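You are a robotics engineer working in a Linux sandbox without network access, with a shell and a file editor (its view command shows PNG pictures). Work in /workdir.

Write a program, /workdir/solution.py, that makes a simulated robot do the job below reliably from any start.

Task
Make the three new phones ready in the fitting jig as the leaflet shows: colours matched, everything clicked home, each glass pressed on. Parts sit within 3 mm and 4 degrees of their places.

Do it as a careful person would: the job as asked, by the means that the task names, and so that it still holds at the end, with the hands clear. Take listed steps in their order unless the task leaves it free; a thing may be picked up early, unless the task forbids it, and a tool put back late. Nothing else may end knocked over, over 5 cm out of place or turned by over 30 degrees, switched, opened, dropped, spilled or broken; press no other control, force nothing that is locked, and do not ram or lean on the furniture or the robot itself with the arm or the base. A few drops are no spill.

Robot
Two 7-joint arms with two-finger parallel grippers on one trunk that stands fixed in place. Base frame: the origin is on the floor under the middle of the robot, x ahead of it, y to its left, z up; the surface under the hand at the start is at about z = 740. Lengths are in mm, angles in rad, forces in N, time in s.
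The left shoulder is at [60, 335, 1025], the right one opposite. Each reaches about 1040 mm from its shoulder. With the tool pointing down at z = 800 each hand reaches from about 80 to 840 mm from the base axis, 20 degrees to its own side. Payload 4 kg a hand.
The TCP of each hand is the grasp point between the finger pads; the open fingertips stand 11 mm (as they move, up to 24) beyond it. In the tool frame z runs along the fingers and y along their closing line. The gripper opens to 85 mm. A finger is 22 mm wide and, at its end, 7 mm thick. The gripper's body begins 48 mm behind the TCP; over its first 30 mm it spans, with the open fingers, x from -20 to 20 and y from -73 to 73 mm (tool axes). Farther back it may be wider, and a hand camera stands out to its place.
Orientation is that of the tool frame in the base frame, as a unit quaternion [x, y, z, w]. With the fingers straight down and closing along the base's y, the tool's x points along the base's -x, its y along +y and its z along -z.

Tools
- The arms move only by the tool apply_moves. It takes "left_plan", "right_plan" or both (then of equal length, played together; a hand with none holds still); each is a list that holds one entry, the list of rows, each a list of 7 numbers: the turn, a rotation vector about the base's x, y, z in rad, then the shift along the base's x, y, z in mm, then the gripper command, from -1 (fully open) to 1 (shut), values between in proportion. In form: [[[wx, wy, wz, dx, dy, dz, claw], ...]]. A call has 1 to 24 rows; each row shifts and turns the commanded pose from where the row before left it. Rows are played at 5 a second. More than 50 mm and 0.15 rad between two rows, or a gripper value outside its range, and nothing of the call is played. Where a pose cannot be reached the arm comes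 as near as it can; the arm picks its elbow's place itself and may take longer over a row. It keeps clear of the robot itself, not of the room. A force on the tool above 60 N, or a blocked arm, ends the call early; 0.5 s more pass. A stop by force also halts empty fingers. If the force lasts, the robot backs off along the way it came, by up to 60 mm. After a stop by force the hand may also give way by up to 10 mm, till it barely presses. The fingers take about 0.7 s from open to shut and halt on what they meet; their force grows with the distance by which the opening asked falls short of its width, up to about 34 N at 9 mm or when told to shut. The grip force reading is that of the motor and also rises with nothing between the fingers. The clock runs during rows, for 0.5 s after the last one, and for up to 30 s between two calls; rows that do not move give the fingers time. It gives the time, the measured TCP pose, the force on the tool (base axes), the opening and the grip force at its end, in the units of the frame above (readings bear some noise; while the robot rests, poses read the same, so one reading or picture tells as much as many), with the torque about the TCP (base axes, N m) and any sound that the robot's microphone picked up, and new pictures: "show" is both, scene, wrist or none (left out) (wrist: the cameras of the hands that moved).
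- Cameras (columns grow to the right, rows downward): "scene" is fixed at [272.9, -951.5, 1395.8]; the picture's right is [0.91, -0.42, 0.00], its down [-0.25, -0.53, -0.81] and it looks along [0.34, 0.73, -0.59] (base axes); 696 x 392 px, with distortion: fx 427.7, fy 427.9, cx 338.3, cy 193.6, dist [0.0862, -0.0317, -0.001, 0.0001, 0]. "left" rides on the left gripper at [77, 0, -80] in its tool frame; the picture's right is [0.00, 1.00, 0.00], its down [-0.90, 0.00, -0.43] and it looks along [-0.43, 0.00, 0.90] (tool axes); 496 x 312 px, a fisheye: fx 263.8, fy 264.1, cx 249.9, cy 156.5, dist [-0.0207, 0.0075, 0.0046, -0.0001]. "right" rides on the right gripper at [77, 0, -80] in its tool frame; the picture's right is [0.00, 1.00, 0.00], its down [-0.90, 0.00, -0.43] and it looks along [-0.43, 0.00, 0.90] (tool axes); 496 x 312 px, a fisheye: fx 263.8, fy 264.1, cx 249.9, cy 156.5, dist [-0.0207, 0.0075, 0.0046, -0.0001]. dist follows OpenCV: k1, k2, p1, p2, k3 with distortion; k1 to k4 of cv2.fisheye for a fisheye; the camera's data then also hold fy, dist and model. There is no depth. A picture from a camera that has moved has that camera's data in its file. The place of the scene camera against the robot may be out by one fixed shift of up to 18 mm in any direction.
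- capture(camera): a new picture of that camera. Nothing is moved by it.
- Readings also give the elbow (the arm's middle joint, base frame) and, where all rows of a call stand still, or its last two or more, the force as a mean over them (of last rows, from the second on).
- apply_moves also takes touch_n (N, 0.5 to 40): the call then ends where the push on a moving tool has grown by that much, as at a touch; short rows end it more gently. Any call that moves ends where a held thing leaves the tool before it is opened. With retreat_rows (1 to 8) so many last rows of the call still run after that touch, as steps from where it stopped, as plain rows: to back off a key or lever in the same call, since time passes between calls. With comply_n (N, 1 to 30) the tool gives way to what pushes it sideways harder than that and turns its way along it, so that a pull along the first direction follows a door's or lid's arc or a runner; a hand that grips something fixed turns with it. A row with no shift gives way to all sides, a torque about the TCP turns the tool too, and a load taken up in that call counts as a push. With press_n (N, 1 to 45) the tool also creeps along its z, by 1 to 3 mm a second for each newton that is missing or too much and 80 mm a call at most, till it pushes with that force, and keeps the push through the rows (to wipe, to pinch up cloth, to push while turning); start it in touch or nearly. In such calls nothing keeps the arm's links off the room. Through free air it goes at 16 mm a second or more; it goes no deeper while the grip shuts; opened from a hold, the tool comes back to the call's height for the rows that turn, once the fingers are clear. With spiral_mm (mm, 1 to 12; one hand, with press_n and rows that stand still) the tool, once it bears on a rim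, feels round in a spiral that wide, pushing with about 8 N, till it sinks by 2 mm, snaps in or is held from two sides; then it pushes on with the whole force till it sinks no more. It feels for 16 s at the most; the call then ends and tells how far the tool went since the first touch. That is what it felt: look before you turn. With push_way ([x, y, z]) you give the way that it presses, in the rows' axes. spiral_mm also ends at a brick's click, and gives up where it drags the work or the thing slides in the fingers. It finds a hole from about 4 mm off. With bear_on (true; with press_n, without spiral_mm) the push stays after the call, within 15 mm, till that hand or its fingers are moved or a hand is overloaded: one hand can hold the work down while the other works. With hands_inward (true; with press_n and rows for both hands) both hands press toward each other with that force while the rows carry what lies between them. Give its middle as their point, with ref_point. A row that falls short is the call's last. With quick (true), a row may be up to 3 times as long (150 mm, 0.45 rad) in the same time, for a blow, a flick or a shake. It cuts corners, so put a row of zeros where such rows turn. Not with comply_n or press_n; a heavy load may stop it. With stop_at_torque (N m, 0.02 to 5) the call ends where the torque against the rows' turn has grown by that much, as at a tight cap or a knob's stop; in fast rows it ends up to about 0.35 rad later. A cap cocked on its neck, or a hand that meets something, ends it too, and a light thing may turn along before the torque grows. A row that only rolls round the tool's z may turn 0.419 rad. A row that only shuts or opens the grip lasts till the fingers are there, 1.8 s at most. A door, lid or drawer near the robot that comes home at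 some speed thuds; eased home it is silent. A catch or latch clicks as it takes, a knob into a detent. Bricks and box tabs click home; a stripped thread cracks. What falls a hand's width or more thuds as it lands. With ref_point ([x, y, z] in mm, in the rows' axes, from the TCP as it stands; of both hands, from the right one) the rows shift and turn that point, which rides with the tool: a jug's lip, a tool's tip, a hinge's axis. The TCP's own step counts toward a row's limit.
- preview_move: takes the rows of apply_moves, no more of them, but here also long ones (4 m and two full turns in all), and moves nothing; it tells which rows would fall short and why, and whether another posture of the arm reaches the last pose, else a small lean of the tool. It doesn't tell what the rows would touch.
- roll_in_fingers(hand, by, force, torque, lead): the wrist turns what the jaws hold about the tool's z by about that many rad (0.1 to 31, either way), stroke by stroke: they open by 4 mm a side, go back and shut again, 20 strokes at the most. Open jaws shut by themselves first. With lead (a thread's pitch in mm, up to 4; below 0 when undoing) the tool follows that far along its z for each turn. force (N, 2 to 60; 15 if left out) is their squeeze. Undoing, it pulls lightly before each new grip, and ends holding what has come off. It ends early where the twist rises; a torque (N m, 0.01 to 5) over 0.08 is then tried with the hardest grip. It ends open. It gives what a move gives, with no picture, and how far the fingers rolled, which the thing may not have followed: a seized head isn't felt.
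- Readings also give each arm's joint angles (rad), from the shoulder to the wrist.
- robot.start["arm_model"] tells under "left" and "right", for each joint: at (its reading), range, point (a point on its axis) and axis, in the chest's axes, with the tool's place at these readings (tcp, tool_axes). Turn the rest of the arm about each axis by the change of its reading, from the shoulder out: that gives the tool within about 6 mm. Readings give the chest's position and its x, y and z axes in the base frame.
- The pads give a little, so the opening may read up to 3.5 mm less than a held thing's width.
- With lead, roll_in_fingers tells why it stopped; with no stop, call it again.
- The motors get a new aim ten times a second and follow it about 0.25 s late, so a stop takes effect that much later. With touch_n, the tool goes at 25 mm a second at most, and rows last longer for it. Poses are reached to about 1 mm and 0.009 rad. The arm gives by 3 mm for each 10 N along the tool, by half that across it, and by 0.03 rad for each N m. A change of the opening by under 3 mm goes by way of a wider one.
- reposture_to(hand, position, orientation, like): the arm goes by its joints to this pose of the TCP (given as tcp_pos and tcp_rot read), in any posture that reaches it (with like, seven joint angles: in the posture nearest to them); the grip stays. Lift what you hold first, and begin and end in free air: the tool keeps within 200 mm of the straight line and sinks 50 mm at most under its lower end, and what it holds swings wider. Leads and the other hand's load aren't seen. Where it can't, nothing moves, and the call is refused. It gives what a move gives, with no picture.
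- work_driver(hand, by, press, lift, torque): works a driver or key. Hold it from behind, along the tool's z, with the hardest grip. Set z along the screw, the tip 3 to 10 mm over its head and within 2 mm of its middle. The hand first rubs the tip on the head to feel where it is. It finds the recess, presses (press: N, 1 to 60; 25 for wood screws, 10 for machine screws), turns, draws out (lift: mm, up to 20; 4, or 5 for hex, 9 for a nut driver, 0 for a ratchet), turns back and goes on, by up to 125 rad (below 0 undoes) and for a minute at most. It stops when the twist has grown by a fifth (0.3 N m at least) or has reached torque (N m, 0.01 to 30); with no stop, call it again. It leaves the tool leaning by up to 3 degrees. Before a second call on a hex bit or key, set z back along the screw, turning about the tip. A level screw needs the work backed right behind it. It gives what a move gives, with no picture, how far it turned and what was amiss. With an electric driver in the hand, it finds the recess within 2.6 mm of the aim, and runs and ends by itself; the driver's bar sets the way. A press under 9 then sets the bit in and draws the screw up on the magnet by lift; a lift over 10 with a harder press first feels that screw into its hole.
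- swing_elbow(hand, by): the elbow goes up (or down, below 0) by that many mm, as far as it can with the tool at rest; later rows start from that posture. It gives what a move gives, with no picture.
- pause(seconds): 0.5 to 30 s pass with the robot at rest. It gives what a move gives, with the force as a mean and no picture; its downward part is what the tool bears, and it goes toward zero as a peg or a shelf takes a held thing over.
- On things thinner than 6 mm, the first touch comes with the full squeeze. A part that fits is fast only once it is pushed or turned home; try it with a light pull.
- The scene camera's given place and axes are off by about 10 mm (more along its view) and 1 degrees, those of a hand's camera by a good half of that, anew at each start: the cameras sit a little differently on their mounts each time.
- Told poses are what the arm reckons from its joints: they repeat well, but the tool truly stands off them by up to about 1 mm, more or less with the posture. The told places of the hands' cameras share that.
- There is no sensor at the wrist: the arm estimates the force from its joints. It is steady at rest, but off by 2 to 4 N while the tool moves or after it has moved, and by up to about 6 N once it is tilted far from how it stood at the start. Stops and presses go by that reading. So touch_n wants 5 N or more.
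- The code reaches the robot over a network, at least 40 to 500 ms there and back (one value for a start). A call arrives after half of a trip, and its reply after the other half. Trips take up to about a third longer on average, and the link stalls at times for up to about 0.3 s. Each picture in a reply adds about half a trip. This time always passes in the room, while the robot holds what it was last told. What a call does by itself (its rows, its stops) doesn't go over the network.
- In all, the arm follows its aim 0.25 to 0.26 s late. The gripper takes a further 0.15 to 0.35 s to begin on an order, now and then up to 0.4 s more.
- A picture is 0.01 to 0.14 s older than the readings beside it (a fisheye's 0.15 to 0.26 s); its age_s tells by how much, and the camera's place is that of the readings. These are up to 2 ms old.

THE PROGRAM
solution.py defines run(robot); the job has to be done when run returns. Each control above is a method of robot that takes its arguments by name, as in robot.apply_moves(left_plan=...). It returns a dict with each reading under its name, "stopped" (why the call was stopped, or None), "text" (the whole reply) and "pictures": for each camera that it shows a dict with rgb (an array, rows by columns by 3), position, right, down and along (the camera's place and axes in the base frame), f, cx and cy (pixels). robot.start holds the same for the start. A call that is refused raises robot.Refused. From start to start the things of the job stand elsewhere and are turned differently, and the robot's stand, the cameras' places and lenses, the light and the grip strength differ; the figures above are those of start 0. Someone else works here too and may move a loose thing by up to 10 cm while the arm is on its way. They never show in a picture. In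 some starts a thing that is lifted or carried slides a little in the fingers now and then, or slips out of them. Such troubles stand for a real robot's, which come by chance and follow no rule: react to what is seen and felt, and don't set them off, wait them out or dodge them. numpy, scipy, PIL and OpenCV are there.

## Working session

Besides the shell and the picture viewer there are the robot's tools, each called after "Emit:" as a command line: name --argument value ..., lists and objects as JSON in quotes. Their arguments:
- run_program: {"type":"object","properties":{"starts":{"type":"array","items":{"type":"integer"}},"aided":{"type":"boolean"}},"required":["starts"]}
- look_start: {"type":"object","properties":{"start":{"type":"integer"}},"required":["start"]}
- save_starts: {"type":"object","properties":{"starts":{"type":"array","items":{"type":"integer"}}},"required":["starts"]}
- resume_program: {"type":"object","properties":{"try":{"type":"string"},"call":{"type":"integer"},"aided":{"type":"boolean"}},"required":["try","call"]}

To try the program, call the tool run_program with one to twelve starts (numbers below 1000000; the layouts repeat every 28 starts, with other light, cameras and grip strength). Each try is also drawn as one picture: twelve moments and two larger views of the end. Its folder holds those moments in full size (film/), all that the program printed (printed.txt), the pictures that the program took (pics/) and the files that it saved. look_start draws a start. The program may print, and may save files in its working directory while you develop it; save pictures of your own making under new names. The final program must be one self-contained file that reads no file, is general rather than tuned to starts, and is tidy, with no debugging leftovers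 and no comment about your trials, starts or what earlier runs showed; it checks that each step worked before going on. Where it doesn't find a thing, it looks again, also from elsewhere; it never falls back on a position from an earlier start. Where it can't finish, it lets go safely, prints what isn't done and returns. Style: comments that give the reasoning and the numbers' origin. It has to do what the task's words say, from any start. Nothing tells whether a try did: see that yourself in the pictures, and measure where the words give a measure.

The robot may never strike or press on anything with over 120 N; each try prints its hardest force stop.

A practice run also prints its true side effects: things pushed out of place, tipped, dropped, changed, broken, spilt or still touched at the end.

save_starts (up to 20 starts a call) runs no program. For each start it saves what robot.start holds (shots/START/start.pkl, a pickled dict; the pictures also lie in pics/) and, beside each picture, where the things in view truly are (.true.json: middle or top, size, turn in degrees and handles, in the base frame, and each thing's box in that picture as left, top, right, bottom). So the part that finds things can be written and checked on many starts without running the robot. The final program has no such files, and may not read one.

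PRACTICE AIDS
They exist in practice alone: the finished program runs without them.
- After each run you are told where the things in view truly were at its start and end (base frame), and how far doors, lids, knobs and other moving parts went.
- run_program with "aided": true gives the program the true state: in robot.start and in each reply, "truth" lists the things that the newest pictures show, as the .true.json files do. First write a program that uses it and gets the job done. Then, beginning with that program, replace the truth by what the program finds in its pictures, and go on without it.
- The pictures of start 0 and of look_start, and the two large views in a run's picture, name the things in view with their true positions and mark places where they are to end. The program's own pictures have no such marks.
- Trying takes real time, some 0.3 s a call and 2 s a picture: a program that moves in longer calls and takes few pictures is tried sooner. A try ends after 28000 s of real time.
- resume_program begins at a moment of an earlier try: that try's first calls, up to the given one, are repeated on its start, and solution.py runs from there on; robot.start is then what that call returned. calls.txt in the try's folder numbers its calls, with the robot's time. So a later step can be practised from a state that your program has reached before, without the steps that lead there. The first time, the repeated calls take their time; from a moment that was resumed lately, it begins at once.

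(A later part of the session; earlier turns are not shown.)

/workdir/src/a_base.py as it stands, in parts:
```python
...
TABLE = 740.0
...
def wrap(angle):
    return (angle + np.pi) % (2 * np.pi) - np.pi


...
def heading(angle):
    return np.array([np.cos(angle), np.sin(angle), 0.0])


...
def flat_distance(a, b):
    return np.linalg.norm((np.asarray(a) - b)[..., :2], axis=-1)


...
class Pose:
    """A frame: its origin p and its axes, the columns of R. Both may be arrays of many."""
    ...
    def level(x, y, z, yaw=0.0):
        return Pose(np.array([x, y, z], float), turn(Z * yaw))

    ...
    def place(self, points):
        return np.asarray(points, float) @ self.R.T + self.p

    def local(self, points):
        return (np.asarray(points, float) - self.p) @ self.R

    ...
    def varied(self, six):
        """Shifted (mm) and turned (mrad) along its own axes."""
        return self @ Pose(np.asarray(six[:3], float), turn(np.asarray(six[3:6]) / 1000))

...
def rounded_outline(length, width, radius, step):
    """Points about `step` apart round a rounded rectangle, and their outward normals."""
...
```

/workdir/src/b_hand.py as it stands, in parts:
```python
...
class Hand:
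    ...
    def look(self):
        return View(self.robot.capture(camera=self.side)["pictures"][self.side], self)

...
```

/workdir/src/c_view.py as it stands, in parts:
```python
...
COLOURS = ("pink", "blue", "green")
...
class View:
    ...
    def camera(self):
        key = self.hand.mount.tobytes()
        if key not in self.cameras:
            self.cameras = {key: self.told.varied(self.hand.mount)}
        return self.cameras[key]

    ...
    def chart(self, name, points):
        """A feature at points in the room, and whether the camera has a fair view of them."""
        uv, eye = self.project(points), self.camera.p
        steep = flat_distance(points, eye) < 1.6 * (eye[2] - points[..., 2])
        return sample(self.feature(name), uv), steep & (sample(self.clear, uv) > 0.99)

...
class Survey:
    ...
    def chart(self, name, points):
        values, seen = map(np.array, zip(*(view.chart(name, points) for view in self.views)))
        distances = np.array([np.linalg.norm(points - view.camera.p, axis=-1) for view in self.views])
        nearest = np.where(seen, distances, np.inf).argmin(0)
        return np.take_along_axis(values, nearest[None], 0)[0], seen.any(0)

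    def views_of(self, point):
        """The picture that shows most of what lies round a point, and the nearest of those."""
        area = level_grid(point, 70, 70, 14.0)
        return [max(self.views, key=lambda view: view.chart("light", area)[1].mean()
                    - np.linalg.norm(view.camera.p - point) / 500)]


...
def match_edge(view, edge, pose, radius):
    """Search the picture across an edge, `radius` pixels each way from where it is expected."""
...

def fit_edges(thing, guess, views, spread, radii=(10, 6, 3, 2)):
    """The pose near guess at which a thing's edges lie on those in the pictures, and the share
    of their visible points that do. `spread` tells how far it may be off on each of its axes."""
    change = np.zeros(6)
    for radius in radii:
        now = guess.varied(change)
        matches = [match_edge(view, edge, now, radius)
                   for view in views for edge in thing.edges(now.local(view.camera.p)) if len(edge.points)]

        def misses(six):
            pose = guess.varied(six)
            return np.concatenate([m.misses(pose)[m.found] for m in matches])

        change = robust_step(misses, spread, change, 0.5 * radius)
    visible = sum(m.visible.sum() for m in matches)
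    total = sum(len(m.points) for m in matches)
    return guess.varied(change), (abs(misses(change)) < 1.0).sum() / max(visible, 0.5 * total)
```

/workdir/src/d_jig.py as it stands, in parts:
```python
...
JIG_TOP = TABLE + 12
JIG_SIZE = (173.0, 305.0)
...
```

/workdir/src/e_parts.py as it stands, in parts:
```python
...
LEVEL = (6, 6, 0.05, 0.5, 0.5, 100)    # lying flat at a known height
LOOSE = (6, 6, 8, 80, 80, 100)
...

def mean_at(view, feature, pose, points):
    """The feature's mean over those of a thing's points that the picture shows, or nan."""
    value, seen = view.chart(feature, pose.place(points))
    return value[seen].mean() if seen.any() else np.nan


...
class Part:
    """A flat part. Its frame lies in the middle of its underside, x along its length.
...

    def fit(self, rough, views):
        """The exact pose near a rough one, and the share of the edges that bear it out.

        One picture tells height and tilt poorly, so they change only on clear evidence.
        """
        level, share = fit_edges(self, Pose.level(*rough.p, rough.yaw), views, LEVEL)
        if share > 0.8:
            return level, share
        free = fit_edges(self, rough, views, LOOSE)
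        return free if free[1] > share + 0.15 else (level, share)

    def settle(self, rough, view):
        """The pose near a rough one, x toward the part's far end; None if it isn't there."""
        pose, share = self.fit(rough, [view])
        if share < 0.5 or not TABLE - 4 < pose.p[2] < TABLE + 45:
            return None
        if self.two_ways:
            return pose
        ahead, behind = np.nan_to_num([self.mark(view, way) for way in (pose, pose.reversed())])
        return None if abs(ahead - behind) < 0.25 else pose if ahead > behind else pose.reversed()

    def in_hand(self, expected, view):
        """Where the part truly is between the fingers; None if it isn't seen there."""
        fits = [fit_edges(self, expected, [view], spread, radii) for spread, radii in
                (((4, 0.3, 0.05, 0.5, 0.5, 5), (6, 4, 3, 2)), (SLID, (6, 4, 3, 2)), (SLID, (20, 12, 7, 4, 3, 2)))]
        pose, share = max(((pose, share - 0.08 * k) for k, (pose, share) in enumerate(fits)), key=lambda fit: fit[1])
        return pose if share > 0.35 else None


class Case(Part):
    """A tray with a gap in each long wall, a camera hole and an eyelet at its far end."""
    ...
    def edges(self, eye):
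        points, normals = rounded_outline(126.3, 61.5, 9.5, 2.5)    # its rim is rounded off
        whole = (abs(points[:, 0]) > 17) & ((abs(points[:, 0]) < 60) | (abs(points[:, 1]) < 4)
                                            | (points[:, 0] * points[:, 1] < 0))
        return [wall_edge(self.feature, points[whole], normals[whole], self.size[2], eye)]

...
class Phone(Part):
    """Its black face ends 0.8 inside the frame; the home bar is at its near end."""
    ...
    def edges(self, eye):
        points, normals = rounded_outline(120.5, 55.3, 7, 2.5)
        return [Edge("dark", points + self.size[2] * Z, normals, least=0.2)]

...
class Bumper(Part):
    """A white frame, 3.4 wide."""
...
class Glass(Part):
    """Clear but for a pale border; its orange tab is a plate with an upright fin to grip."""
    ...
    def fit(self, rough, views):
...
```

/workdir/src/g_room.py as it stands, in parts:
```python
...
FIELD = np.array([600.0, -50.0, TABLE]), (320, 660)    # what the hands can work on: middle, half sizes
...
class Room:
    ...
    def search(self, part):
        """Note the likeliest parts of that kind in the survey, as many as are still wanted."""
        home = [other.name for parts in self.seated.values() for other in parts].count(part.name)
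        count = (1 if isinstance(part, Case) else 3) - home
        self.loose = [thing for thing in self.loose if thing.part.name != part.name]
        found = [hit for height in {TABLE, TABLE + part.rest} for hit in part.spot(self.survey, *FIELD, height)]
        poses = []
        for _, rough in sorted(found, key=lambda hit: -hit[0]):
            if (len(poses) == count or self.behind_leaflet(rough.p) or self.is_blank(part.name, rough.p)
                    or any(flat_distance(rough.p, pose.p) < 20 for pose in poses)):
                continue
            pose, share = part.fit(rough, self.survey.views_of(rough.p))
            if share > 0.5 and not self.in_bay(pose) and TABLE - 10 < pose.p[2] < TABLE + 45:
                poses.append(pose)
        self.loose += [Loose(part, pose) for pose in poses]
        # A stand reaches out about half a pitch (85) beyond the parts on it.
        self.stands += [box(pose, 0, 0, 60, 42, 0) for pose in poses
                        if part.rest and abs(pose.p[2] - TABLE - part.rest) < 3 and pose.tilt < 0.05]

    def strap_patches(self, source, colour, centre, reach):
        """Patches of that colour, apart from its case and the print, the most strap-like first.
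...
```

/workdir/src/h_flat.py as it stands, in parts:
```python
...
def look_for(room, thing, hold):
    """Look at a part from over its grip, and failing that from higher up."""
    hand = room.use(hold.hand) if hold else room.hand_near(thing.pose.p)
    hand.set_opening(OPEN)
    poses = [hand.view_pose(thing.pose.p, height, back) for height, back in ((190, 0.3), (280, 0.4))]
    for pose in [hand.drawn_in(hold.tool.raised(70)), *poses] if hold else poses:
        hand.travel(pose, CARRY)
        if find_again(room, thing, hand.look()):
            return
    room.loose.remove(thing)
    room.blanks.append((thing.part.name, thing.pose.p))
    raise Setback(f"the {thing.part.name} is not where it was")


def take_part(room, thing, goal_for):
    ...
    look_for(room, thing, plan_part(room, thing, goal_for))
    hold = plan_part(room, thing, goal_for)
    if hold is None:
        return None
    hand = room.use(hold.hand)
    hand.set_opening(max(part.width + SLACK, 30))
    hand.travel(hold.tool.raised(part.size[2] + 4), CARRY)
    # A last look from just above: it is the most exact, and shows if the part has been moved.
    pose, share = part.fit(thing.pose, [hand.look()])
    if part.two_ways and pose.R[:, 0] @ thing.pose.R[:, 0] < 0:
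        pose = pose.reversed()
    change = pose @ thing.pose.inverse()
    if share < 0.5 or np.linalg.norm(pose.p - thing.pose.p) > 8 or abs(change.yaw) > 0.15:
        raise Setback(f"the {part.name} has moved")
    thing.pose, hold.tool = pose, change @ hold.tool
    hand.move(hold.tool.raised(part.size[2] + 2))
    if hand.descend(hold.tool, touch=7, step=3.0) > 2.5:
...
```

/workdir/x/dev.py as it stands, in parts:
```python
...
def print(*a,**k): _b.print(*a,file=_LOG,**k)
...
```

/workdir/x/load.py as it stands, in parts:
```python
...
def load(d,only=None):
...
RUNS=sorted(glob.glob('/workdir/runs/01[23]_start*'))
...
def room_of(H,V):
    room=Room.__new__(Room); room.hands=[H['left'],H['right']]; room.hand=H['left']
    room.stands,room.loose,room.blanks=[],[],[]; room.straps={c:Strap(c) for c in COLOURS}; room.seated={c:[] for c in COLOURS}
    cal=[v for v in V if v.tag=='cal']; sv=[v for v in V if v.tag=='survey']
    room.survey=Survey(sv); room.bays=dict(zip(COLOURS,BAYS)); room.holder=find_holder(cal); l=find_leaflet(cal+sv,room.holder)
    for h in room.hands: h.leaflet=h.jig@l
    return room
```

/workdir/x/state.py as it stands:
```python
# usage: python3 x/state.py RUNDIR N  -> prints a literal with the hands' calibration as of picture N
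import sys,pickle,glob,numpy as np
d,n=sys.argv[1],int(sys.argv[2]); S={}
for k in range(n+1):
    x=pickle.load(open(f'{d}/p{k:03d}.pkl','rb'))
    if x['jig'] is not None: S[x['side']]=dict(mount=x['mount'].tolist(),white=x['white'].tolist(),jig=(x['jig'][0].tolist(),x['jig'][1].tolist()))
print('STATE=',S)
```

```bash
cd /workdir
cat t7.py; echo ------; cat t9.py; echo ------; cat t10.py; echo -----; cat t11.py; python3 - <<'EOF'
import pickle
x=pickle.load(open('/workdir/runs/016_start36/p028.pkl','rb'))
for t in x['truth'][:4]: print(t)
EOF
```

```text
exec(open('x/load.py').read())
ims=[]
def bpts(P):
    a=np.arange(24)*np.pi/12; r=np.stack([np.cos(a),np.sin(a),0*a],1)*7
    return [(P.place(r+7*Z),(0,255,255)),(P.place(r[::2]-7*Z),(0,0,255)),(P.place([[0,0,-13],[0,0,-10]]),(255,255,255)),(P.place([[9,0,-3],[11,0,-3],[13,0,-3]]),(0,0,0))]
for d in RUNS:
    H,V=load(d)
    for i,v in enumerate(V):
        if isinstance(v.tag,tuple) and v.tag[0]=='button' and v.tag[2]==0:
            c=np.array(v.tag[1]); t=min([t for t in v.truth if t['name']=='strap button'],key=lambda t:np.linalg.norm(np.array(t['centre'])-c))
            W=[V[i],V[i+1],V[i+2] if V[i+2].chart('pink',c[None]-10*X)[1][0] else V[i+3]]
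            col=max(COLOURS,key=lambda k:sum(w.chart(k,c[None]+[0,0,2])[0][0] for w in V[i:i+4]))
            t0=time.time(); P,s=find_button(W,col,c,60); t1=time.time()-t0
            others=[round(find_button(W,k,c,60)[1],2) for k in COLOURS if k!=col] if len(sys.argv)>1 else ''
            if P is None: print(d[-2:],v.n,col,'NONE'); continue
            e=P.place([0,0,-3])-t['centre']; 
            sy=np.degrees(wrap(P.yaw-np.radians(t['yaw']+90)))
            print(d[-2:],v.n,col,'s %.2f'%s,e,'tilt',t['tilt'],'%.0f'%np.degrees(P.tilt),'strap %.0f'%sy,'%.1fs'%t1,others)
            ims.append(crop(v,t['centre'],30,2.3,bpts(P),text=f"{d[-2:]}/{v.n} {s:.2f}"))
tile(ims,11)
------
exec(open('x/load.py').read())
NAME={'phone':'compact phone','bumper':'front bumper','glass':'screen glass'}
for d in RUNS[int(sys.argv[1])::2]:
    H,V=load(d); room=room_of(H,V); t0=time.time()
    T=list({(t['name'],tuple(t['centre'])):t for v in V[:24] for t in v.truth}.values())
    for part,n in [(Case(c),1) for c in COLOURS]+[(Phone(),3),(Bumper(),3),(Glass(),3)]: room.search(part,n)
    out=[]
    for th in room.loose:
        c=th.pose.place([7.5 if 'case' in th.part.name else 0,0,th.part.size[2]/2])
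        t=min([t for t in T if t['name']==NAME.get(th.part.name,'compact case')],key=lambda t:flat_distance(c,t['centre']))
        e=c-t['centre']; dy=np.degrees(wrap(2*(th.pose.yaw-np.radians(t['yaw']+90)))/2)
        if abs(e).max()>3.5 or abs(dy)>3: out.append((th.part.name,e.round().tolist(),round(dy)))
    B=np.array([t['centre'] for t in T if t['name']=='strap button'])
    S=[[(int(flat_distance(B,p).min()),int(len(q)*11)) for p,q in room.strap_patches(room.survey,c,*FIELD)] for c in COLOURS]
    print(d[-2:],len(room.loose),out,S,'%.0fs'%(time.time()-t0))
------
exec(open('t3.py').read().split("if __name__")[0])
rows=[]
for d in RUNS[int(sys.argv[1])::2]:
    H,V=load(d)
    for i,v in enumerate(V):
      if isinstance(v.tag,tuple) and v.tag[0] in('compact phone','compact case','front bumper'):
        n,c,k=v.tag; c=np.array(c)
        ts=[t for t in v.truth if t['name']==n and flat_distance(t['centre'],c)<(100 if n!='compact case' else 10)]
        for t in ts:
          part=max(KIND[n],key=lambda p:v.chart(p.feature,np.array([t['centre']],float))[0][0])
          P=Pose.level(*t['centre'][:2],TABLE+part.rest,np.radians(t['yaw']+90)); 
          if n=='compact case': P=P.varied([-7.5,0,0,0,0,0])
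          r=P.varied([1.5,-1.5,0,0,0,50])
          level,s0=fit_edges(part,r,[v],LEVEL); near,s1=fit_edges(part,level,[v],LOOSE,(3,2)); free,s2=fit_edges(part,r,[v],LOOSE)
          e=level.p-P.p
          main=flat_distance(t['centre'],c)<10
          rows.append((n,k,main,s0,s1,s2,*e[:2],near.p[2]-P.p[2],np.degrees(near.tilt),free.p[2]-P.p[2],np.degrees(free.tilt)))
          if main and (s0<0.7 or s2>s1+0.05 or abs(e).max()>1.6): print(d[-2:],v.n,n[-6:],k,np.round(rows[-1][3:6],2).tolist(),np.array(rows[-1][6:]))
np.set_printoptions(precision=2)
for n in KIND:
  for k in(0,1):
    a=np.array([r[3:] for r in rows if r[0]==n and r[1]==k and r[2]])
    if len(a): print(n[-6:],k,np.median(a,0),a.std(0)[3:6])
-----
exec(open('x/load.py').read())
for d in RUNS[int(sys.argv[1])::2]:
    H,V=load(d); room=room_of(H,V)
    for part in [Case(c) for c in COLOURS]+[Phone(),Bumper(),Glass()]: room.search(part)
    room.note_straps(); out=[]
    t0=time.time()
    for th in room.loose:
        if not th.part.two_ways and abs(th.pose.yaw)>1.57: th.pose=th.pose.reversed()
        r=[]
        for c in ([th.part.feature] if 'case' in th.part.name else COLOURS):
            h=plan_part(room,th,lambda hand:room.bay(hand,c,th.part))
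            r.append('--' if h is None else h.hand.side[0]+'%d'%np.degrees(angle_between(h.grip.R[:,2],-Z))+('r' if abs(h.tool.R[2,1]-th.pose.R[2,1])>0.05 else ''))
        out.append(th.part.name[-5:][0]+':'+','.join(r)+('*' if any(th.overlaps(o) for o in room.loose if o is not th) else ''))
    print(d[-2:],H['left'].jig.p[:2].round(),' '.join(out),'%.1fs'%(time.time()-t0))
    for i,v in enumerate(V):
        if isinstance(v.tag,tuple) and v.tag[0]=='button' and v.tag[2]==0:
            c=np.array(v.tag[1]); W=[V[i],V[i+1],V[i+2] if V[i+2].chart('pink',c[None]-10*X)[1][0] else V[i+3]]
            col=max(COLOURS,key=lambda k:sum(w.chart(k,c[None]+[0,0,2])[0][0] for w in V[i:i+4]))
            P,s=find_button(W,col,c,75,[t.pose.place(Case.EYELET-3*Z) for t in room.loose if t.part.feature==col]); room.straps[col].pose=P
            t0=time.time(); plan=plan_button(room,col,lambda hand:in_holder(room,hand,col)); how='hole'
            if plan is None: how='table'; sp=room.free_spot(np.array([440,0,740.]),50,50,room.straps[col]); plan=plan_button(room,col,lambda hand:on_table(sp))
            lean=lambda p:np.degrees(angle_between(p.R[:,2],-Z))
            print('    ',col,'%.2f'%s,P.p.round(),'e%.0f'%flat_distance(P.p,c),'tilt %.0f'%np.degrees(P.tilt),hole_is_free(room,col),how,plan and '%s pick %.0f put %.0f tilt %.0f strap %.0f'%(plan[0].hand.side,lean(plan[0].tool),lean(plan[1]@plan[0].grip),np.degrees(plan[1].tilt),np.degrees(plan[1].yaw)),'%.0fs'%(time.time()-t0))
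{'name': 'compact case', 'centre': [560.0, 205.0, 743.0], 'size': [62.0, 142.0, 7.0], 'yaw': -88.0, 'tilt': 0, 'foot_top_z': [740.0, 747.0]}
{'name': 'screen glass', 'centre': [704.0, -203.0, 757.0], 'size': [52.0, 117.0, 19.0], 'yaw': 94.0, 'tilt': 14, 'foot_top_z': [740.0, 774.0]}
{'name': 'compact case', 'centre': [552.0, 415.0, 743.0], 'size': [62.0, 142.0, 7.0], 'yaw': -81.0, 'tilt': 0, 'foot_top_z': [740.0, 747.0]}
{'name': 'screen glass', 'centre': [679.0, -432.0, 757.0], 'size': [52.0, 117.0, 19.0], 'yaw': 164.0, 'tilt': 0, 'foot_top_z': [748.0, 767.0]}
```

```bash
cd /workdir; cat > t12.py <<'EOF'
# regression of Part.fit / settle on all close pictures with truth
exec(open('x/load.py').read())
KIND={'compact case':[Case(c) for c in COLOURS],'compact phone':[Phone()],'front bumper':[Bumper()],'screen glass':[Glass()]}
rng=np.random.default_rng(1)
def true_pose(t,part):
    P=Pose.level(*t['centre'][:2],t['centre'][2]-part.size[2]/2,np.radians(t['yaw']+90))
    return P.varied([-7.5*isinstance(part,Case),0,0,0,0,0])
def cases(dirs,kinds):
    for d in dirs:
        H,V=load(d)
        for v in V:
            by=v.by[1] if v.by[0]=='_look2' else v.by[0]
            if isinstance(v.tag,tuple) and v.tag[0] in KIND: c=np.array(v.tag[1]); names=[v.tag[0]]; by='set%d'%v.tag[2]
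            elif by in('look_for','take_part','lies_at'): c=v.tool.p; names=KIND
            else: continue
            ts=[t for t in v.truth if t['name'] in names and flat_distance(t['centre'],c)<42]
            if not ts: continue
            t=max(ts,key=lambda t:t['foot_top_z'][1]-0.05*flat_distance(t['centre'],c))
            if t['name'] not in kinds: continue
            part=max(KIND[t['name']],key=lambda p:v.chart(p.feature,np.array([t['centre']],float))[0][0])
            yield d,v,by,t,part
if __name__=='__main__':
    kinds=[k for k in KIND if any(a in k for a in sys.argv[1].split(','))]
    rows={}; t0=time.time()
    for d,v,by,t,part in cases(RUNS+sorted(glob.glob('runs/016_*')),kinds):
        P=true_pose(t,part); r=P.varied([*rng.normal(0,1.5,2),rng.normal(0,2),0,0,rng.normal(0,35)])
        pose,s=part.fit(r,[v]); e=pose.place([0,0,part.size[2]/2])-P.place([0,0,part.size[2]/2]); dy=np.degrees(wrap(2*(pose.yaw-P.yaw))/2)
        key=(t['name'][-6:],by,'jig' if flat_distance(P.p*[1,0,0],v.hand.jig.p*[1,0,0])<8 and abs(P.p[1]-v.hand.jig.p[1])<110 else '','tilt' if t['tilt']>1 else '')
        rows.setdefault(key,[]).append([s,*e,dy])
        if s<0.55 or abs(e[:2]).max()>2.3 or abs(e[2])>2.3 or abs(dy)>2 or abs(np.degrees(pose.tilt)-t['tilt'])>4.5: print(d[-11:],v.n,key,'s %.2f'%s,e,'dy %.1f'%dy,'tilt %.0f/%d'%(np.degrees(pose.tilt),t['tilt']),t['foot_top_z'])
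    np.set_printoptions(precision=2)
    for k,a in sorted(rows.items()): a=np.array(a); print(k,len(a),'med',np.median(a,0),'sd',a.std(0))
    print('%.0fs'%(time.time()-t0))
EOF
(python3 t12.py case,phone,bumper > /tmp/a.txt 2>&1 &  python3 t12.py glass > /tmp/b.txt 2>&1; wait); grep -c "^0" /tmp/a.txt /tmp/b.txt; cat /tmp/a.txt; grep -v "^0" /tmp/b.txt
```

```text
/tmp/a.txt:20
/tmp/b.txt:31
013_start31 26 (' phone', 'set0', '', '') s 0.88 [-0.8 -1.1  2.4] dy 0.3 tilt 0/0 [751.0, 759.0]
013_start32 37 ('bumper', 'set1', '', '') s 0.68 [-0.4 -0.  -1.8] dy -1.1 tilt 5/0 [751.0, 756.0]
013_start34 24 ('t case', 'set0', '', '') s 0.93 [-1.6 -0.8 -2.5] dy -0.0 tilt 0/0 [740.0, 747.0]
013_start46 44 ('bumper', 'set0', '', '') s 0.85 [ 0.1 -0.4  2.9] dy 0.2 tilt 0/0 [751.0, 756.0]
013_start47 40 ('bumper', 'set0', '', '') s 0.86 [ 0.1 -0.  -4.5] dy 0.2 tilt 0/0 [751.0, 756.0]
016_start28 73 ('bumper', 'look_for', '', '') s 0.81 [-1.1 -0.7  2.9] dy -0.2 tilt 0/0 [751.0, 756.0]
016_start29 56 ('t case', 'lies_at', 'jig', '') s 0.89 [ 2.9 -0.6  0.5] dy -0.2 tilt 0/0 [752.0, 759.0]
016_start29 60 ('t case', 'lies_at', 'jig', '') s 0.83 [ 3.5 -0.1 -0.9] dy 0.3 tilt 2/0 [752.0, 759.0]
016_start29 71 (' phone', 'look_for', '', '') s 0.80 [ 1.6 -1.3 -3.2] dy -0.2 tilt 0/0 [751.0, 759.0]
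016_start29 75 (' phone', 'take_part', '', '') s 0.59 [3.  2.1 7.8] dy 1.3 tilt 6/0 [751.0, 759.0]
016_start30 68 (' phone', 'lies_at', 'jig', '') s 0.86 [ 2.6 -0.1  1.9] dy -0.3 tilt 0/0 [754.0, 762.0]
016_start30 78 ('bumper', 'take_part', '', '') s 0.46 [-1.7 -0.7 -4.3] dy -0.2 tilt 0/0 [751.0, 756.0]
016_start35 45 ('t case', 'look_for', '', '') s 0.83 [ 3.5 -0.1 -3.4] dy -0.1 tilt 0/0 [740.0, 747.0]
016_start35 53 ('t case', 'look_for', '', '') s 0.83 [1.4 0.  2.5] dy 0.4 tilt 0/0 [740.0, 747.0]
016_start35 57 ('t case', 'look_for', '', '') s 0.82 [1.3 0.1 2.4] dy 0.3 tilt 0/0 [740.0, 747.0]
016_start35 68 ('t case', 'lies_at', 'jig', '') s 0.86 [ 2.7  1.  -2.3] dy 0.2 tilt 1/0 [752.0, 759.0]
016_start35 77 ('bumper', 'look_for', '', '') s 0.83 [ 1.9  0.1 -2.5] dy 0.3 tilt 0/0 [751.0, 756.0]
016_start36 86 ('t case', 'lies_at', 'jig', '') s 0.87 [-0.4 -0.2  2.5] dy 0.1 tilt 2/0 [752.0, 759.0]
016_start37 45 ('t case', 'look_for', '', '') s 0.82 [ 3.   0.8 -4.2] dy -0.1 tilt 0/0 [740.0, 747.0]
016_start37 78 ('bumper', 'lies_at', 'jig', '') s 0.81 [ 0.3  0.6 -2.4] dy -0.2 tilt 0/0 [759.0, 764.0]
(' phone', 'lies_at', 'jig', '') 16 med [ 0.96 -0.11 -0.34  0.45 -0.  ] sd [0.06 0.83 0.46 0.71 0.24]
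(' phone', 'look_for', '', '') 21 med [ 0.9   0.09 -0.28 -0.24 -0.09] sd [0.08 0.83 0.58 1.1  0.27]
(' phone', 'set0', '', '') 11 med [ 0.99  0.29 -0.27 -0.15  0.26] sd [0.03 0.76 0.72 1.15 0.32]
(' phone', 'set1', '', '') 11 med [ 0.96  0.13 -0.11  0.22  0.2 ] sd [0.02 0.51 0.57 0.53 0.33]
(' phone', 'take_part', '', '') 20 med [ 0.9   0.24 -0.08  0.22 -0.13] sd [0.09 0.96 0.81 1.76 0.42]
('bumper', 'lies_at', 'jig', '') 16 med [ 0.86 -0.   -0.29 -0.45 -0.05] sd [0.05 0.83 0.66 1.38 0.24]
('bumper', 'look_for', '', '') 19 med [ 0.85 -1.1  -0.13 -0.22  0.02] sd [0.04 1.16 0.6  1.51 0.27]
('bumper', 'set0', '', '') 11 med [ 0.88 -0.21 -0.2  -0.35  0.09] sd [0.03 0.59 0.64 1.95 0.28]
('bumper', 'set1', '', '') 11 med [ 0.84 -0.4  -0.16 -0.35  0.13] sd [0.05 0.62 0.64 0.59 0.44]
('bumper', 'take_part', '', '') 19 med [ 0.81 -1.13 -0.3  -0.08  0.03] sd [0.08 1.05 0.5  1.09 0.26]
('t case', 'lies_at', 'jig', '') 17 med [ 0.89  1.53 -0.24  0.75 -0.03] sd [0.07 1.17 0.58 1.46 0.26]
('t case', 'look_for', '', '') 26 med [ 0.94  0.82 -0.11  0.11  0.09] sd [0.07 0.99 0.51 1.69 0.3 ]
('t case', 'set0', '', '') 22 med [ 0.96  0.43  0.   -0.7   0.06] sd [0.05 0.9  0.46 1.02 0.32]
('t case', 'set1', '', '') 20 med [0.95 0.36 0.01 0.37 0.21] sd [0.04 0.68 0.44 0.91 0.38]
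('t case', 'take_part', '', '') 26 med [ 0.94  0.46 -0.07  0.39  0.19] sd [0.07 0.75 0.53 0.78 0.33]
25s
(' glass', 'lies_at', 'jig', '') 215 med [ 1.09 -0.08 -0.6   0.06 -0.08] sd [0.02 0.95 0.49 0.78 0.41]
(' glass', 'lies_at', 'jig', 'tilt') 3 med [ 1.1   0.33  0.2  -1.45 -0.18] sd [0.01 0.19 0.16 0.34 0.26]
(' glass', 'look_for', '', '') 11 med [ 1.09 -0.54 -0.36  0.51 -0.07] sd [0.03 0.57 0.73 0.9  0.34]
(' glass', 'look_for', '', 'tilt') 2 med [ 0.99 -1.05  0.65 -0.73 -0.48] sd [0.11 0.01 0.6  0.84 0.16]
(' glass', 'look_for', 'jig', '') 64 med [ 1.09 -0.34 -0.4  -0.1  -0.07] sd [0.03 1.86 0.95 3.39 0.51]
(' glass', 'look_for', 'jig', 'tilt') 3 med [ 1.06  0.41 -0.37 -1.48 -0.17] sd [0.03 0.71 0.29 0.3  0.37]
(' glass', 'set0', '', '') 26 med [ 1.09 -0.06 -0.4   0.34 -0.02] sd [0.03 0.7  0.78 1.02 0.39]
(' glass', 'set0', '', 'tilt') 7 med [ 1.07  0.3  -0.32 -1.81  0.28] sd [0.08 0.91 0.65 1.15 0.66]
(' glass', 'set1', '', '') 26 med [ 1.09 -0.12 -0.25  0.33 -0.1 ] sd [0.01 0.57 0.66 0.65 0.32]
(' glass', 'set1', '', 'tilt') 7 med [ 1.09  0.04 -0.05 -0.62  0.28] sd [0.1  1.13 0.44 0.48 0.59]
(' glass', 'take_part', '', '') 11 med [ 1.09 -0.78 -0.83  0.28 -0.21] sd [0.01 0.63 0.88 0.64 0.26]
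(' glass', 'take_part', '', 'tilt') 2 med [ 0.89 -1.21  0.28 -1.34  0.01] sd [0.21 0.14 0.39 0.6  0.04]
(' glass', 'take_part', 'jig', '') 64 med [ 1.1  -0.14 -0.51  0.01 -0.12] sd [0.01 0.85 0.49 0.89 0.33]
(' glass', 'take_part', 'jig', 'tilt') 3 med [ 1.1  -0.79  0.44 -0.79 -0.08] sd [0.   0.17 0.26 0.99 0.27]
121s
```

```bash
cd /workdir; python3 - <<'EOF'
s=open('src/e_parts.py').read()
old=s[s.index('    def fit(self, rough, views):\n        """The exact pose'):s.index('    def settle(self')]
new='''    def lying(self, rough, view):
        """Level poses that look like a rough one in the picture, at the heights where it may lie flat."""
        eye = view.camera.p
        heights = [JIG_TOP + self.seat] if over_jig(view.hand, rough.p) else {TABLE, TABLE + self.rest}
        return [Pose.level(*(eye + (rough.p - eye) * (height - eye[2]) / (rough.p[2] - eye[2])), rough.yaw)
                for height in heights]

    def fit(self, rough, view):
        """The exact pose near a rough one, and the share of the edges that bear it out.

        One picture tells height and tilt poorly, so they are freed only on clear evidence.
        """
        level, share = likeliest(fit_edges(self, start, view, LEVEL) for start in self.lying(rough, view))
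        if share > 0.8:
            return level, share
        free, better = likeliest(fit_edges(self, start, view, LOOSE) for start in (rough, level))
        return (free, better) if better > share + 0.15 and self.can_lie(free) else (level, share)

    def can_lie(self, pose):
        """Whether its lowest corner is over the table, and no higher than a finished phone's top."""
        corners = pose.place(rounded_outline(*self.size[:2], 1.0, 200.0)[0])
        return TABLE - 4 < corners[:, 2].min() < TABLE + (30 if pose.tilt > 0.1 else 45)

'''
s=s.replace(old,new)
s=s.replace('''        pose, share = self.fit(rough, [view])
        if share < 0.5 or not TABLE - 4 < pose.p[2] < TABLE + 45:
            return None
''','''        pose, share = self.fit(rough, view)
        if share < 0.5:
            return None
''')
s=s.replace('''def mean_at(view''','''def likeliest(fits):
    """Of several fits, each a pose and its share of the edges, the best."""
    return max(fits, key=lambda fit: fit[1])


def over_jig(hand, point):
    return (abs(hand.jig.local(point)[:2]) < np.divide(JIG_SIZE, 2)).all()


def mean_at(view''')
s=s.replace("fit_edges(self, expected, [view], spread, radii)","fit_edges(self, expected, view, spread, radii)")
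s=s.replace("pose, share = max(((pose, share - 0.08 * k) for k, (pose, share) in enumerate(fits)), key=lambda fit: fit[1])","pose, share = likeliest((pose, share - 0.08 * k) for k, (pose, share) in enumerate(fits))")
old=s[s.index('    def fit(self, rough, views):\n        # The tab first'):]
new='''    def fit(self, rough, view):
        # The tab first: the border is faint, and the print on the stand looks much like it.
        starts = [rough.varied([0, 0, 0, 0, 0, 1000 * k * np.pi / 6]) for k in range(6)]
        pose, share = likeliest(fit_edges(self.Tab, start, view, (6, 6, 4, 30, 30, 300), (8, 5, 3, 2)) for start in starts)
        if not over_jig(view.hand, pose.p):            # a bumper's rim looks like the border too
            pose = fit_edges(self, pose, view, (2, 2, 3, 50, 50, 40), (6, 4, 3, 2))[0]
        # The stand's print fakes up to 5 degrees of pitch; the fingers set a small tilt right.
        if pose.tilt < 0.11:
            level = min(self.lying(pose, view), key=lambda start: abs(start.p[2] - pose.p[2]))
            near = abs(level.p[2] - pose.p[2]) < 2
            pose = fit_edges(self.Tab, level, view, LEVEL, (3, 2))[0] if near else Pose.level(*pose.p, pose.yaw)
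        return pose, share * self.can_lie(pose)
'''
s=s.replace(old,new)
open('src/e_parts.py','w').write(s)
s=open('src/c_view.py').read()
s=s.replace("def fit_edges(thing, guess, views, spread","def fit_edges(thing, guess, view, spread").replace("lie on those in the pictures, and","lie on those in the picture, and")
s=s.replace('''        matches = [match_edge(view, edge, now, radius)
                   for view in views for edge in thing.edges(now.local(view.camera.p)) if len(edge.points)]''','''        matches = [match_edge(view, edge, now, radius) for edge in thing.edges(now.local(view.camera.p)) if len(edge.points)]''')
s=s.replace('''    def views_of(self, point):''','''    def view_of(self, point):''').replace('''        return [max(self.views, key=lambda view: view.chart("light", area)[1].mean()
                    - np.linalg.norm(view.camera.p - point) / 500)]''','''        return max(self.views, key=lambda view: view.chart("light", area)[1].mean()
                   - np.linalg.norm(view.camera.p - point) / 500)''')
open('src/c_view.py','w').write(s)
s=open('src/g_room.py').read()
s=s.replace("self.survey.views_of(rough.p)","self.survey.view_of(rough.p)").replace(" and TABLE - 10 < pose.p[2] < TABLE + 45:",":")
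open('src/g_room.py','w').write(s)
s=open('src/h_flat.py').read()
s=s.replace("[hand.look()])","hand.look())")
open('src/h_flat.py','w').write(s)
EOF
sed -i 's/part.fit(r,\[v\])/part.fit(r,v)/' t12.py
(python3 t12.py case,phone,bumper > /tmp/a.txt 2>&1 &  python3 t12.py glass > /tmp/b.txt 2>&1; wait); cat /tmp/a.txt;  cat /tmp/b.txt
```

```text
013_start32 37 ('bumper', 'set1', '', '') s 0.78 [ 6.7  0.5 -0.5] dy -0.1 tilt 0/0 [751.0, 756.0]
016_start28 48 ('t case', 'lies_at', 'jig', '') s 0.87 [ 2.4 -0.9  0.5] dy -0.3 tilt 0/0 [752.0, 759.0]
016_start29 56 ('t case', 'lies_at', 'jig', '') s 0.89 [ 2.9 -0.6  0.5] dy -0.2 tilt 0/0 [752.0, 759.0]
016_start29 60 ('t case', 'lies_at', 'jig', '') s 0.83 [ 3.5 -0.1 -0.9] dy 0.3 tilt 2/0 [752.0, 759.0]
016_start30 78 ('bumper', 'take_part', '', '') s 0.65 [ 5.2  2.6 -0.4] dy -0.3 tilt 0/0 [751.0, 756.0]
016_start35 68 ('t case', 'lies_at', 'jig', '') s 0.86 [ 2.7  1.  -2.3] dy 0.2 tilt 1/0 [752.0, 759.0]
(' phone', 'lies_at', 'jig', '') 16 med [ 0.96 -0.27 -0.36 -0.33 -0.09] sd [0.05 0.6  0.44 0.01 0.21]
(' phone', 'look_for', '', '') 21 med [ 0.93 -0.01 -0.32  0.15 -0.11] sd [0.05 0.75 0.56 0.03 0.28]
(' phone', 'set0', '', '') 11 med [ 0.99  0.15 -0.24  0.14  0.28] sd [0.01 0.66 0.69 0.01 0.33]
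(' phone', 'set1', '', '') 11 med [ 0.99  0.17 -0.17  0.15  0.21] sd [0.02 0.53 0.57 0.01 0.32]
(' phone', 'take_part', '', '') 20 med [ 0.9   0.05 -0.22  0.16 -0.16] sd [0.06 0.73 0.62 0.08 0.29]
('bumper', 'lies_at', 'jig', '') 16 med [ 0.9   0.04 -0.38 -0.48 -0.12] sd [0.01 0.75 0.62 0.01 0.25]
('bumper', 'look_for', '', '') 19 med [ 0.89 -0.81 -0.16 -0.49  0.04] sd [0.02 1.09 0.53 0.01 0.28]
('bumper', 'set0', '', '') 11 med [ 0.91 -0.29 -0.22 -0.5   0.15] sd [0.02 0.59 0.62 0.01 0.3 ]
('bumper', 'set1', '', '') 11 med [ 0.85  0.05 -0.16 -0.49  0.11] sd [0.03 2.07 0.69 0.02 0.28]
('bumper', 'take_part', '', '') 19 med [ 0.79 -0.58 -0.27 -0.46  0.01] sd [0.06 1.63 0.81 0.02 0.27]
('t case', 'lies_at', 'jig', '') 17 med [ 0.89  1.61 -0.38  0.51  0.03] sd [0.05 1.2  0.61 0.99 0.25]
('t case', 'look_for', '', '') 26 med [ 0.94  0.74 -0.18  0.5   0.11] sd [0.07 0.91 0.54 0.48 0.33]
('t case', 'set0', '', '') 22 med [ 0.92  0.16 -0.04  0.49  0.07] sd [0.07 0.87 0.48 0.01 0.34]
('t case', 'set1', '', '') 20 med [ 0.95  0.38 -0.    0.5   0.23] sd [0.05 0.69 0.46 0.01 0.38]
('t case', 'take_part', '', '') 26 med [ 0.94  0.42 -0.08  0.51  0.15] sd [0.05 0.75 0.47 0.22 0.3 ]
28s
013_start29 34 (' glass', 'set0', '', 'tilt') s 0.99 [ 0.3  0.8 -2.3] dy -1.1 tilt 0/7 [740.0, 774.0]
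013_start34 38 (' glass', 'set0', '', '') s 1.00 [-0.1  1.   2.7] dy -0.4 tilt 0/0 [748.0, 767.0]
013_start36 38 (' glass', 'set0', '', 'tilt') s 1.00 [-0.3 -1.1 -2.6] dy 0.4 tilt 0/5 [740.0, 769.0]
013_start36 39 (' glass', 'set1', '', 'tilt') s 1.00 [-1.1 -0.1 -1.7] dy 0.2 tilt 0/5 [740.0, 769.0]
013_start45 42 (' glass', 'set0', '', 'tilt') s 0.97 [-1.5 -1.3  1.5] dy 0.7 tilt 0/6 [740.0, 772.0]
013_start45 43 (' glass', 'set1', '', 'tilt') s 0.99 [-1.2 -1.   1.5] dy 0.8 tilt 0/6 [740.0, 772.0]
013_start47 38 (' glass', 'set0', '', 'tilt') s 0.85 [ 0.8 -0.3 -2.4] dy -0.2 tilt 9/11 [740.0, 768.0]
016_start28 122 (' glass', 'lies_at', 'jig', 'tilt') s 1.00 [ 1.3  0.1 -3.7] dy -1.0 tilt 0/7 [762.0, 787.0]
016_start28 123 (' glass', 'look_for', 'jig', 'tilt') s 0.92 [-1.9  0.1 -3.7] dy 0.1 tilt 0/7 [762.0, 787.0]
016_start28 124 (' glass', 'take_part', 'jig', 'tilt') s 1.00 [-2.3  0.6 -3.7] dy 0.6 tilt 0/7 [762.0, 787.0]
016_start28 128 (' glass', 'look_for', 'jig', '') s 0.81 [ 1.6 -1.7 -4.7] dy 0.8 tilt 0/0 [767.0, 786.0]
016_start28 134 (' glass', 'lies_at', 'jig', '') s 0.97 [-1.2 -1.2  2.3] dy 0.2 tilt 0/0 [762.0, 781.0]
016_start28 148 (' glass', 'lies_at', 'jig', '') s 0.99 [-1.  -1.1  3. ] dy -0.7 tilt 0/0 [762.0, 781.0]
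016_start30 98 (' glass', 'look_for', '', 'tilt') s 1.00 [-1.   1.2  0.1] dy -0.3 tilt 0/6 [740.0, 771.0]
016_start30 99 (' glass', 'take_part', '', 'tilt') s 1.00 [-1.4  0.7 -0.7] dy 0.0 tilt 0/6 [740.0, 771.0]
016_start30 133 (' glass', 'look_for', 'jig', '') s 0.99 [-2.4 -1.2  0.3] dy -0.7 tilt 0/0 [762.0, 781.0]
016_start30 147 (' glass', 'lies_at', 'jig', '') s 0.99 [-2.3  0.1  0.3] dy 0.1 tilt 0/0 [762.0, 781.0]
016_start36 231 (' glass', 'lies_at', 'jig', '') s 0.99 [-0.8 -0.8  2.8] dy -0.5 tilt 0/0 [762.0, 781.0]
016_start37 102 (' glass', 'look_for', 'jig', 'tilt') s 0.96 [ 1.2 -0.2 -3.3] dy -0.6 tilt 0/2 [762.0, 783.0]
016_start37 108 (' glass', 'lies_at', 'jig', '') s 0.97 [-1.1  0.3  2.6] dy -0.4 tilt 0/0 [762.0, 780.0]
(' glass', 'lies_at', 'jig', '') 215 med [ 0.99 -0.43 -0.61  0.3  -0.06] sd [0.02 0.69 0.48 0.4  0.39]
(' glass', 'lies_at', 'jig', 'tilt') 3 med [ 1.    0.49  0.03 -1.7  -0.97] sd [0.01 0.41 0.17 1.25 0.16]
(' glass', 'look_for', '', '') 11 med [ 0.99 -0.38 -0.38  0.5   0.19] sd [0.03 0.65 0.75 0.29 0.38]
(' glass', 'look_for', '', 'tilt') 2 med [ 0.89 -1.05  0.65 -0.73 -0.48] sd [0.11 0.01 0.6  0.84 0.16]
(' glass', 'look_for', 'jig', '') 64 med [ 0.99 -0.37 -0.4   0.3   0.19] sd [0.03 0.72 0.65 0.88 0.53]
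(' glass', 'look_for', 'jig', 'tilt') 3 med [ 0.96  0.47 -0.21 -3.28 -0.56] sd [0.03 1.31 0.29 0.86 0.47]
(' glass', 'set0', '', '') 26 med [ 0.99 -0.32 -0.22  0.5  -0.02] sd [0.03 0.59 0.76 0.71 0.55]
(' glass', 'set0', '', 'tilt') 7 med [ 0.97  0.3  -0.32 -1.81  0.33] sd [0.08 0.81 0.64 1.31 0.7 ]
(' glass', 'set1', '', '') 26 med [ 0.99 -0.51 -0.09  0.5  -0.01] sd [0.01 0.5  0.65 0.19 0.39]
(' glass', 'set1', '', 'tilt') 7 med [ 0.99  0.04 -0.05 -0.62  0.28] sd [0.1  0.84 0.4  0.92 0.64]
(' glass', 'take_part', '', '') 11 med [ 0.99 -0.6  -0.78  0.5  -0.02] sd [0.01 0.57 0.97 0.29 0.25]
(' glass', 'take_part', '', 'tilt') 2 med [ 0.79 -1.21  0.28 -1.34  0.01] sd [0.21 0.14 0.39 0.6  0.04]
(' glass', 'take_part', 'jig', '') 64 med [ 1.   -0.32 -0.5   0.3  -0.06] sd [0.01 0.6  0.49 0.34 0.33]
(' glass', 'take_part', 'jig', 'tilt') 3 med [ 1.   -1.71  0.41 -1.7   0.83] sd [0.   0.52 0.35 1.25 0.16]
114s
```

```bash
cd /workdir; python3 - <<'EOF'
s=open('src/e_parts.py').read()
old=s[s.index('        level, share = likeliest(fit_edges(self, start, view, LEVEL)'):s.index('        free, better =')]
new='''        fits = []
        for shift in (0, 5, -5, 11, -11):      # the short ends are easily mistaken for lines beside them
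            fits += [fit_edges(self, start.varied([shift, 0, 0, 0, 0, 0]), view, LEVEL) for start in self.lying(rough, view)]
            level, share = likeliest(fits)
            if share > 0.88:
                break
        if share > 0.8:
            return level, share
'''
s=s.replace(old,new)
open('src/e_parts.py','w').write(s)
s=open('x/load.py').read()
s=s.replace("cal=[v for v in V if v.tag=='cal']; sv=[v for v in V if v.tag=='survey']","cal=[v for v in V if 'calibrate' in v.by]; sv=[v for v in V if v.tag=='survey' or 'sweep' in v.by][:10]")
open('x/load.py','w').write(s)
EOF
cat > t13.py <<'EOF'
exec(open('x/load.py').read())
NAME={'phone':'compact phone','bumper':'front bumper','glass':'screen glass'}
D=sum((sorted(glob.glob(p)) for p in sys.argv[2:]),[]) or RUNS+sorted(glob.glob('runs/016_*'))
for d in D[int(sys.argv[1])::2]:
    H,V=load(d); room=room_of(H,V); t0=time.time()
    T=list({(t['name'],tuple(t['centre'])):t for v in V[:24] for t in v.truth}.values())
    for part in [Case(c) for c in COLOURS]+[Phone(),Bumper(),Glass()]: room.search(part)
    out=[]
    for th in room.loose:
        c=th.pose.place([0,0,th.part.size[2]/2])
        t=min([t for t in T if t['name']==NAME.get(th.part.name,'compact case')],key=lambda t:flat_distance(c,t['centre']))
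        e=c-t['centre']+(7.5*heading(np.radians(t['yaw']+90)) if 'case' in th.part.name else 0); dy=np.degrees(wrap(2*(th.pose.yaw-np.radians(t['yaw']+90)))/2)
        if abs(e).max()>3.5 or abs(dy)>3: out.append((th.part.name,e.round().tolist(),round(dy)))
    B=np.array([t['centre'] for t in T if t['name']=='strap button'])
    S=[[(int(flat_distance(B,p).min()),int(len(q)*11)) for p,q in room.strap_patches(room.survey,c,*FIELD)] for c in COLOURS]
    print(d[-11:],len(room.loose),out,S,'%.0fs'%(time.time()-t0))
EOF
(python3 t13.py 0 > /tmp/a.txt 2>&1 &  python3 t13.py 1 > /tmp/b.txt 2>&1; wait); cat /tmp/a.txt /tmp/b.txt; python3 t12.py case,phone,bumper | grep "^0"
```

```text
012_start28 12 [('glass', [2.0, -4.0, -8.0], -1)] [[(2, 825)], [(3, 1199)], [(29, 693), (1, 121)]] 38s
013_start31 12 [('glass', [0.0, 2.0, -4.0], 0)] [[(5, 979)], [(5, 1078)], [(2, 847)]] 44s
013_start34 12 [] [[(2, 847)], [(6, 495)], [(3, 1188)]] 38s
013_start38 12 [('glass', [5.0, -1.0, -7.0], 2)] [[(4, 1001)], [(5, 1056)], [(2, 286)]] 40s
013_start45 12 [('phone', [-0.0, 12.0, 0.0], 0), ('glass', [1.0, -2.0, -7.0], 1)] [[(2, 858)], [(2, 605)], [(8, 594)]] 43s
013_start47 12 [] [[(0, 649)], [(7, 561)], [(81, 352), (6, 319)]] 39s
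016_start29 12 [('phone', [-13.0, 15.0, 34.0], -5), ('glass', [4.0, -1.0, -8.0], -4)] [[(5, 517)], [(3, 1243)], [(5, 517)]] 37s
016_start35 12 [('glass', [1.0, -1.0, -4.0], 0)] [[(2, 759)], [(5, 1254)], [(4, 935)]] 30s
016_start37 12 [('glass', [2.0, -3.0, -8.0], -1)] [[(4, 913)], [(3, 1364)], [(2, 979)]] 29s
013_start29 12 [('phone', [-12.0, 15.0, 32.0], -4), ('glass', [4.0, -0.0, -8.0], -4)] [[(7, 616)], [(5, 1166)], [(5, 506)]] 40s
013_start32 11 [] [[], [(1, 1287)], [(3, 1089)]] 39s
013_start36 12 [('glass', [2.0, -1.0, -8.0], 1), ('glass', [4.0, 0.0, -8.0], 0)] [[(3, 946)], [(2, 1199)], [(9, 836)]] 39s
013_start43 12 [('phone', [-5.0, 13.0, 30.0], -6), ('glass', [2.0, -0.0, -4.0], 0)] [[(3, 935)], [(6, 803)], [(9, 638)]] 39s
013_start46 12 [('glass', [2.0, 0.0, -5.0], 0)] [[(84, 253), (28, 209)], [(1, 1067)], [(5, 451)]] 42s
016_start28 12 [('glass', [3.0, -4.0, -8.0], -1)] [[(2, 858)], [(3, 1188)], [(29, 704)]] 42s
016_start30 12 [('glass', [2.0, 0.0, -6.0], -3)] [[(1, 924)], [(3, 1243)], [(12, 792)]] 34s
016_start36 12 [('glass', [1.0, 0.0, -8.0], 1), ('glass', [3.0, 1.0, -6.0], -1)] [[(3, 1023)], [(3, 1265)], [(10, 781)]] 33s
016_start28 48 ('t case', 'lies_at', 'jig', '') s 0.88 [ 2.4 -0.9  0.5] dy -0.3 tilt 0/0 [752.0, 759.0]
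016_start29 56 ('t case', 'lies_at', 'jig', '') s 0.89 [ 2.9 -0.6  0.5] dy -0.2 tilt 0/0 [752.0, 759.0]
016_start29 60 ('t case', 'lies_at', 'jig', '') s 0.83 [ 3.5 -0.1 -0.9] dy 0.3 tilt 2/0 [752.0, 759.0]
016_start35 45 ('t case', 'look_for', '', '') s 0.85 [ 2.4 -1.   0.5] dy -0.0 tilt 0/0 [740.0, 747.0]
016_start35 68 ('t case', 'lies_at', 'jig', '') s 0.86 [ 2.7  1.  -2.3] dy 0.2 tilt 1/0 [752.0, 759.0]
```

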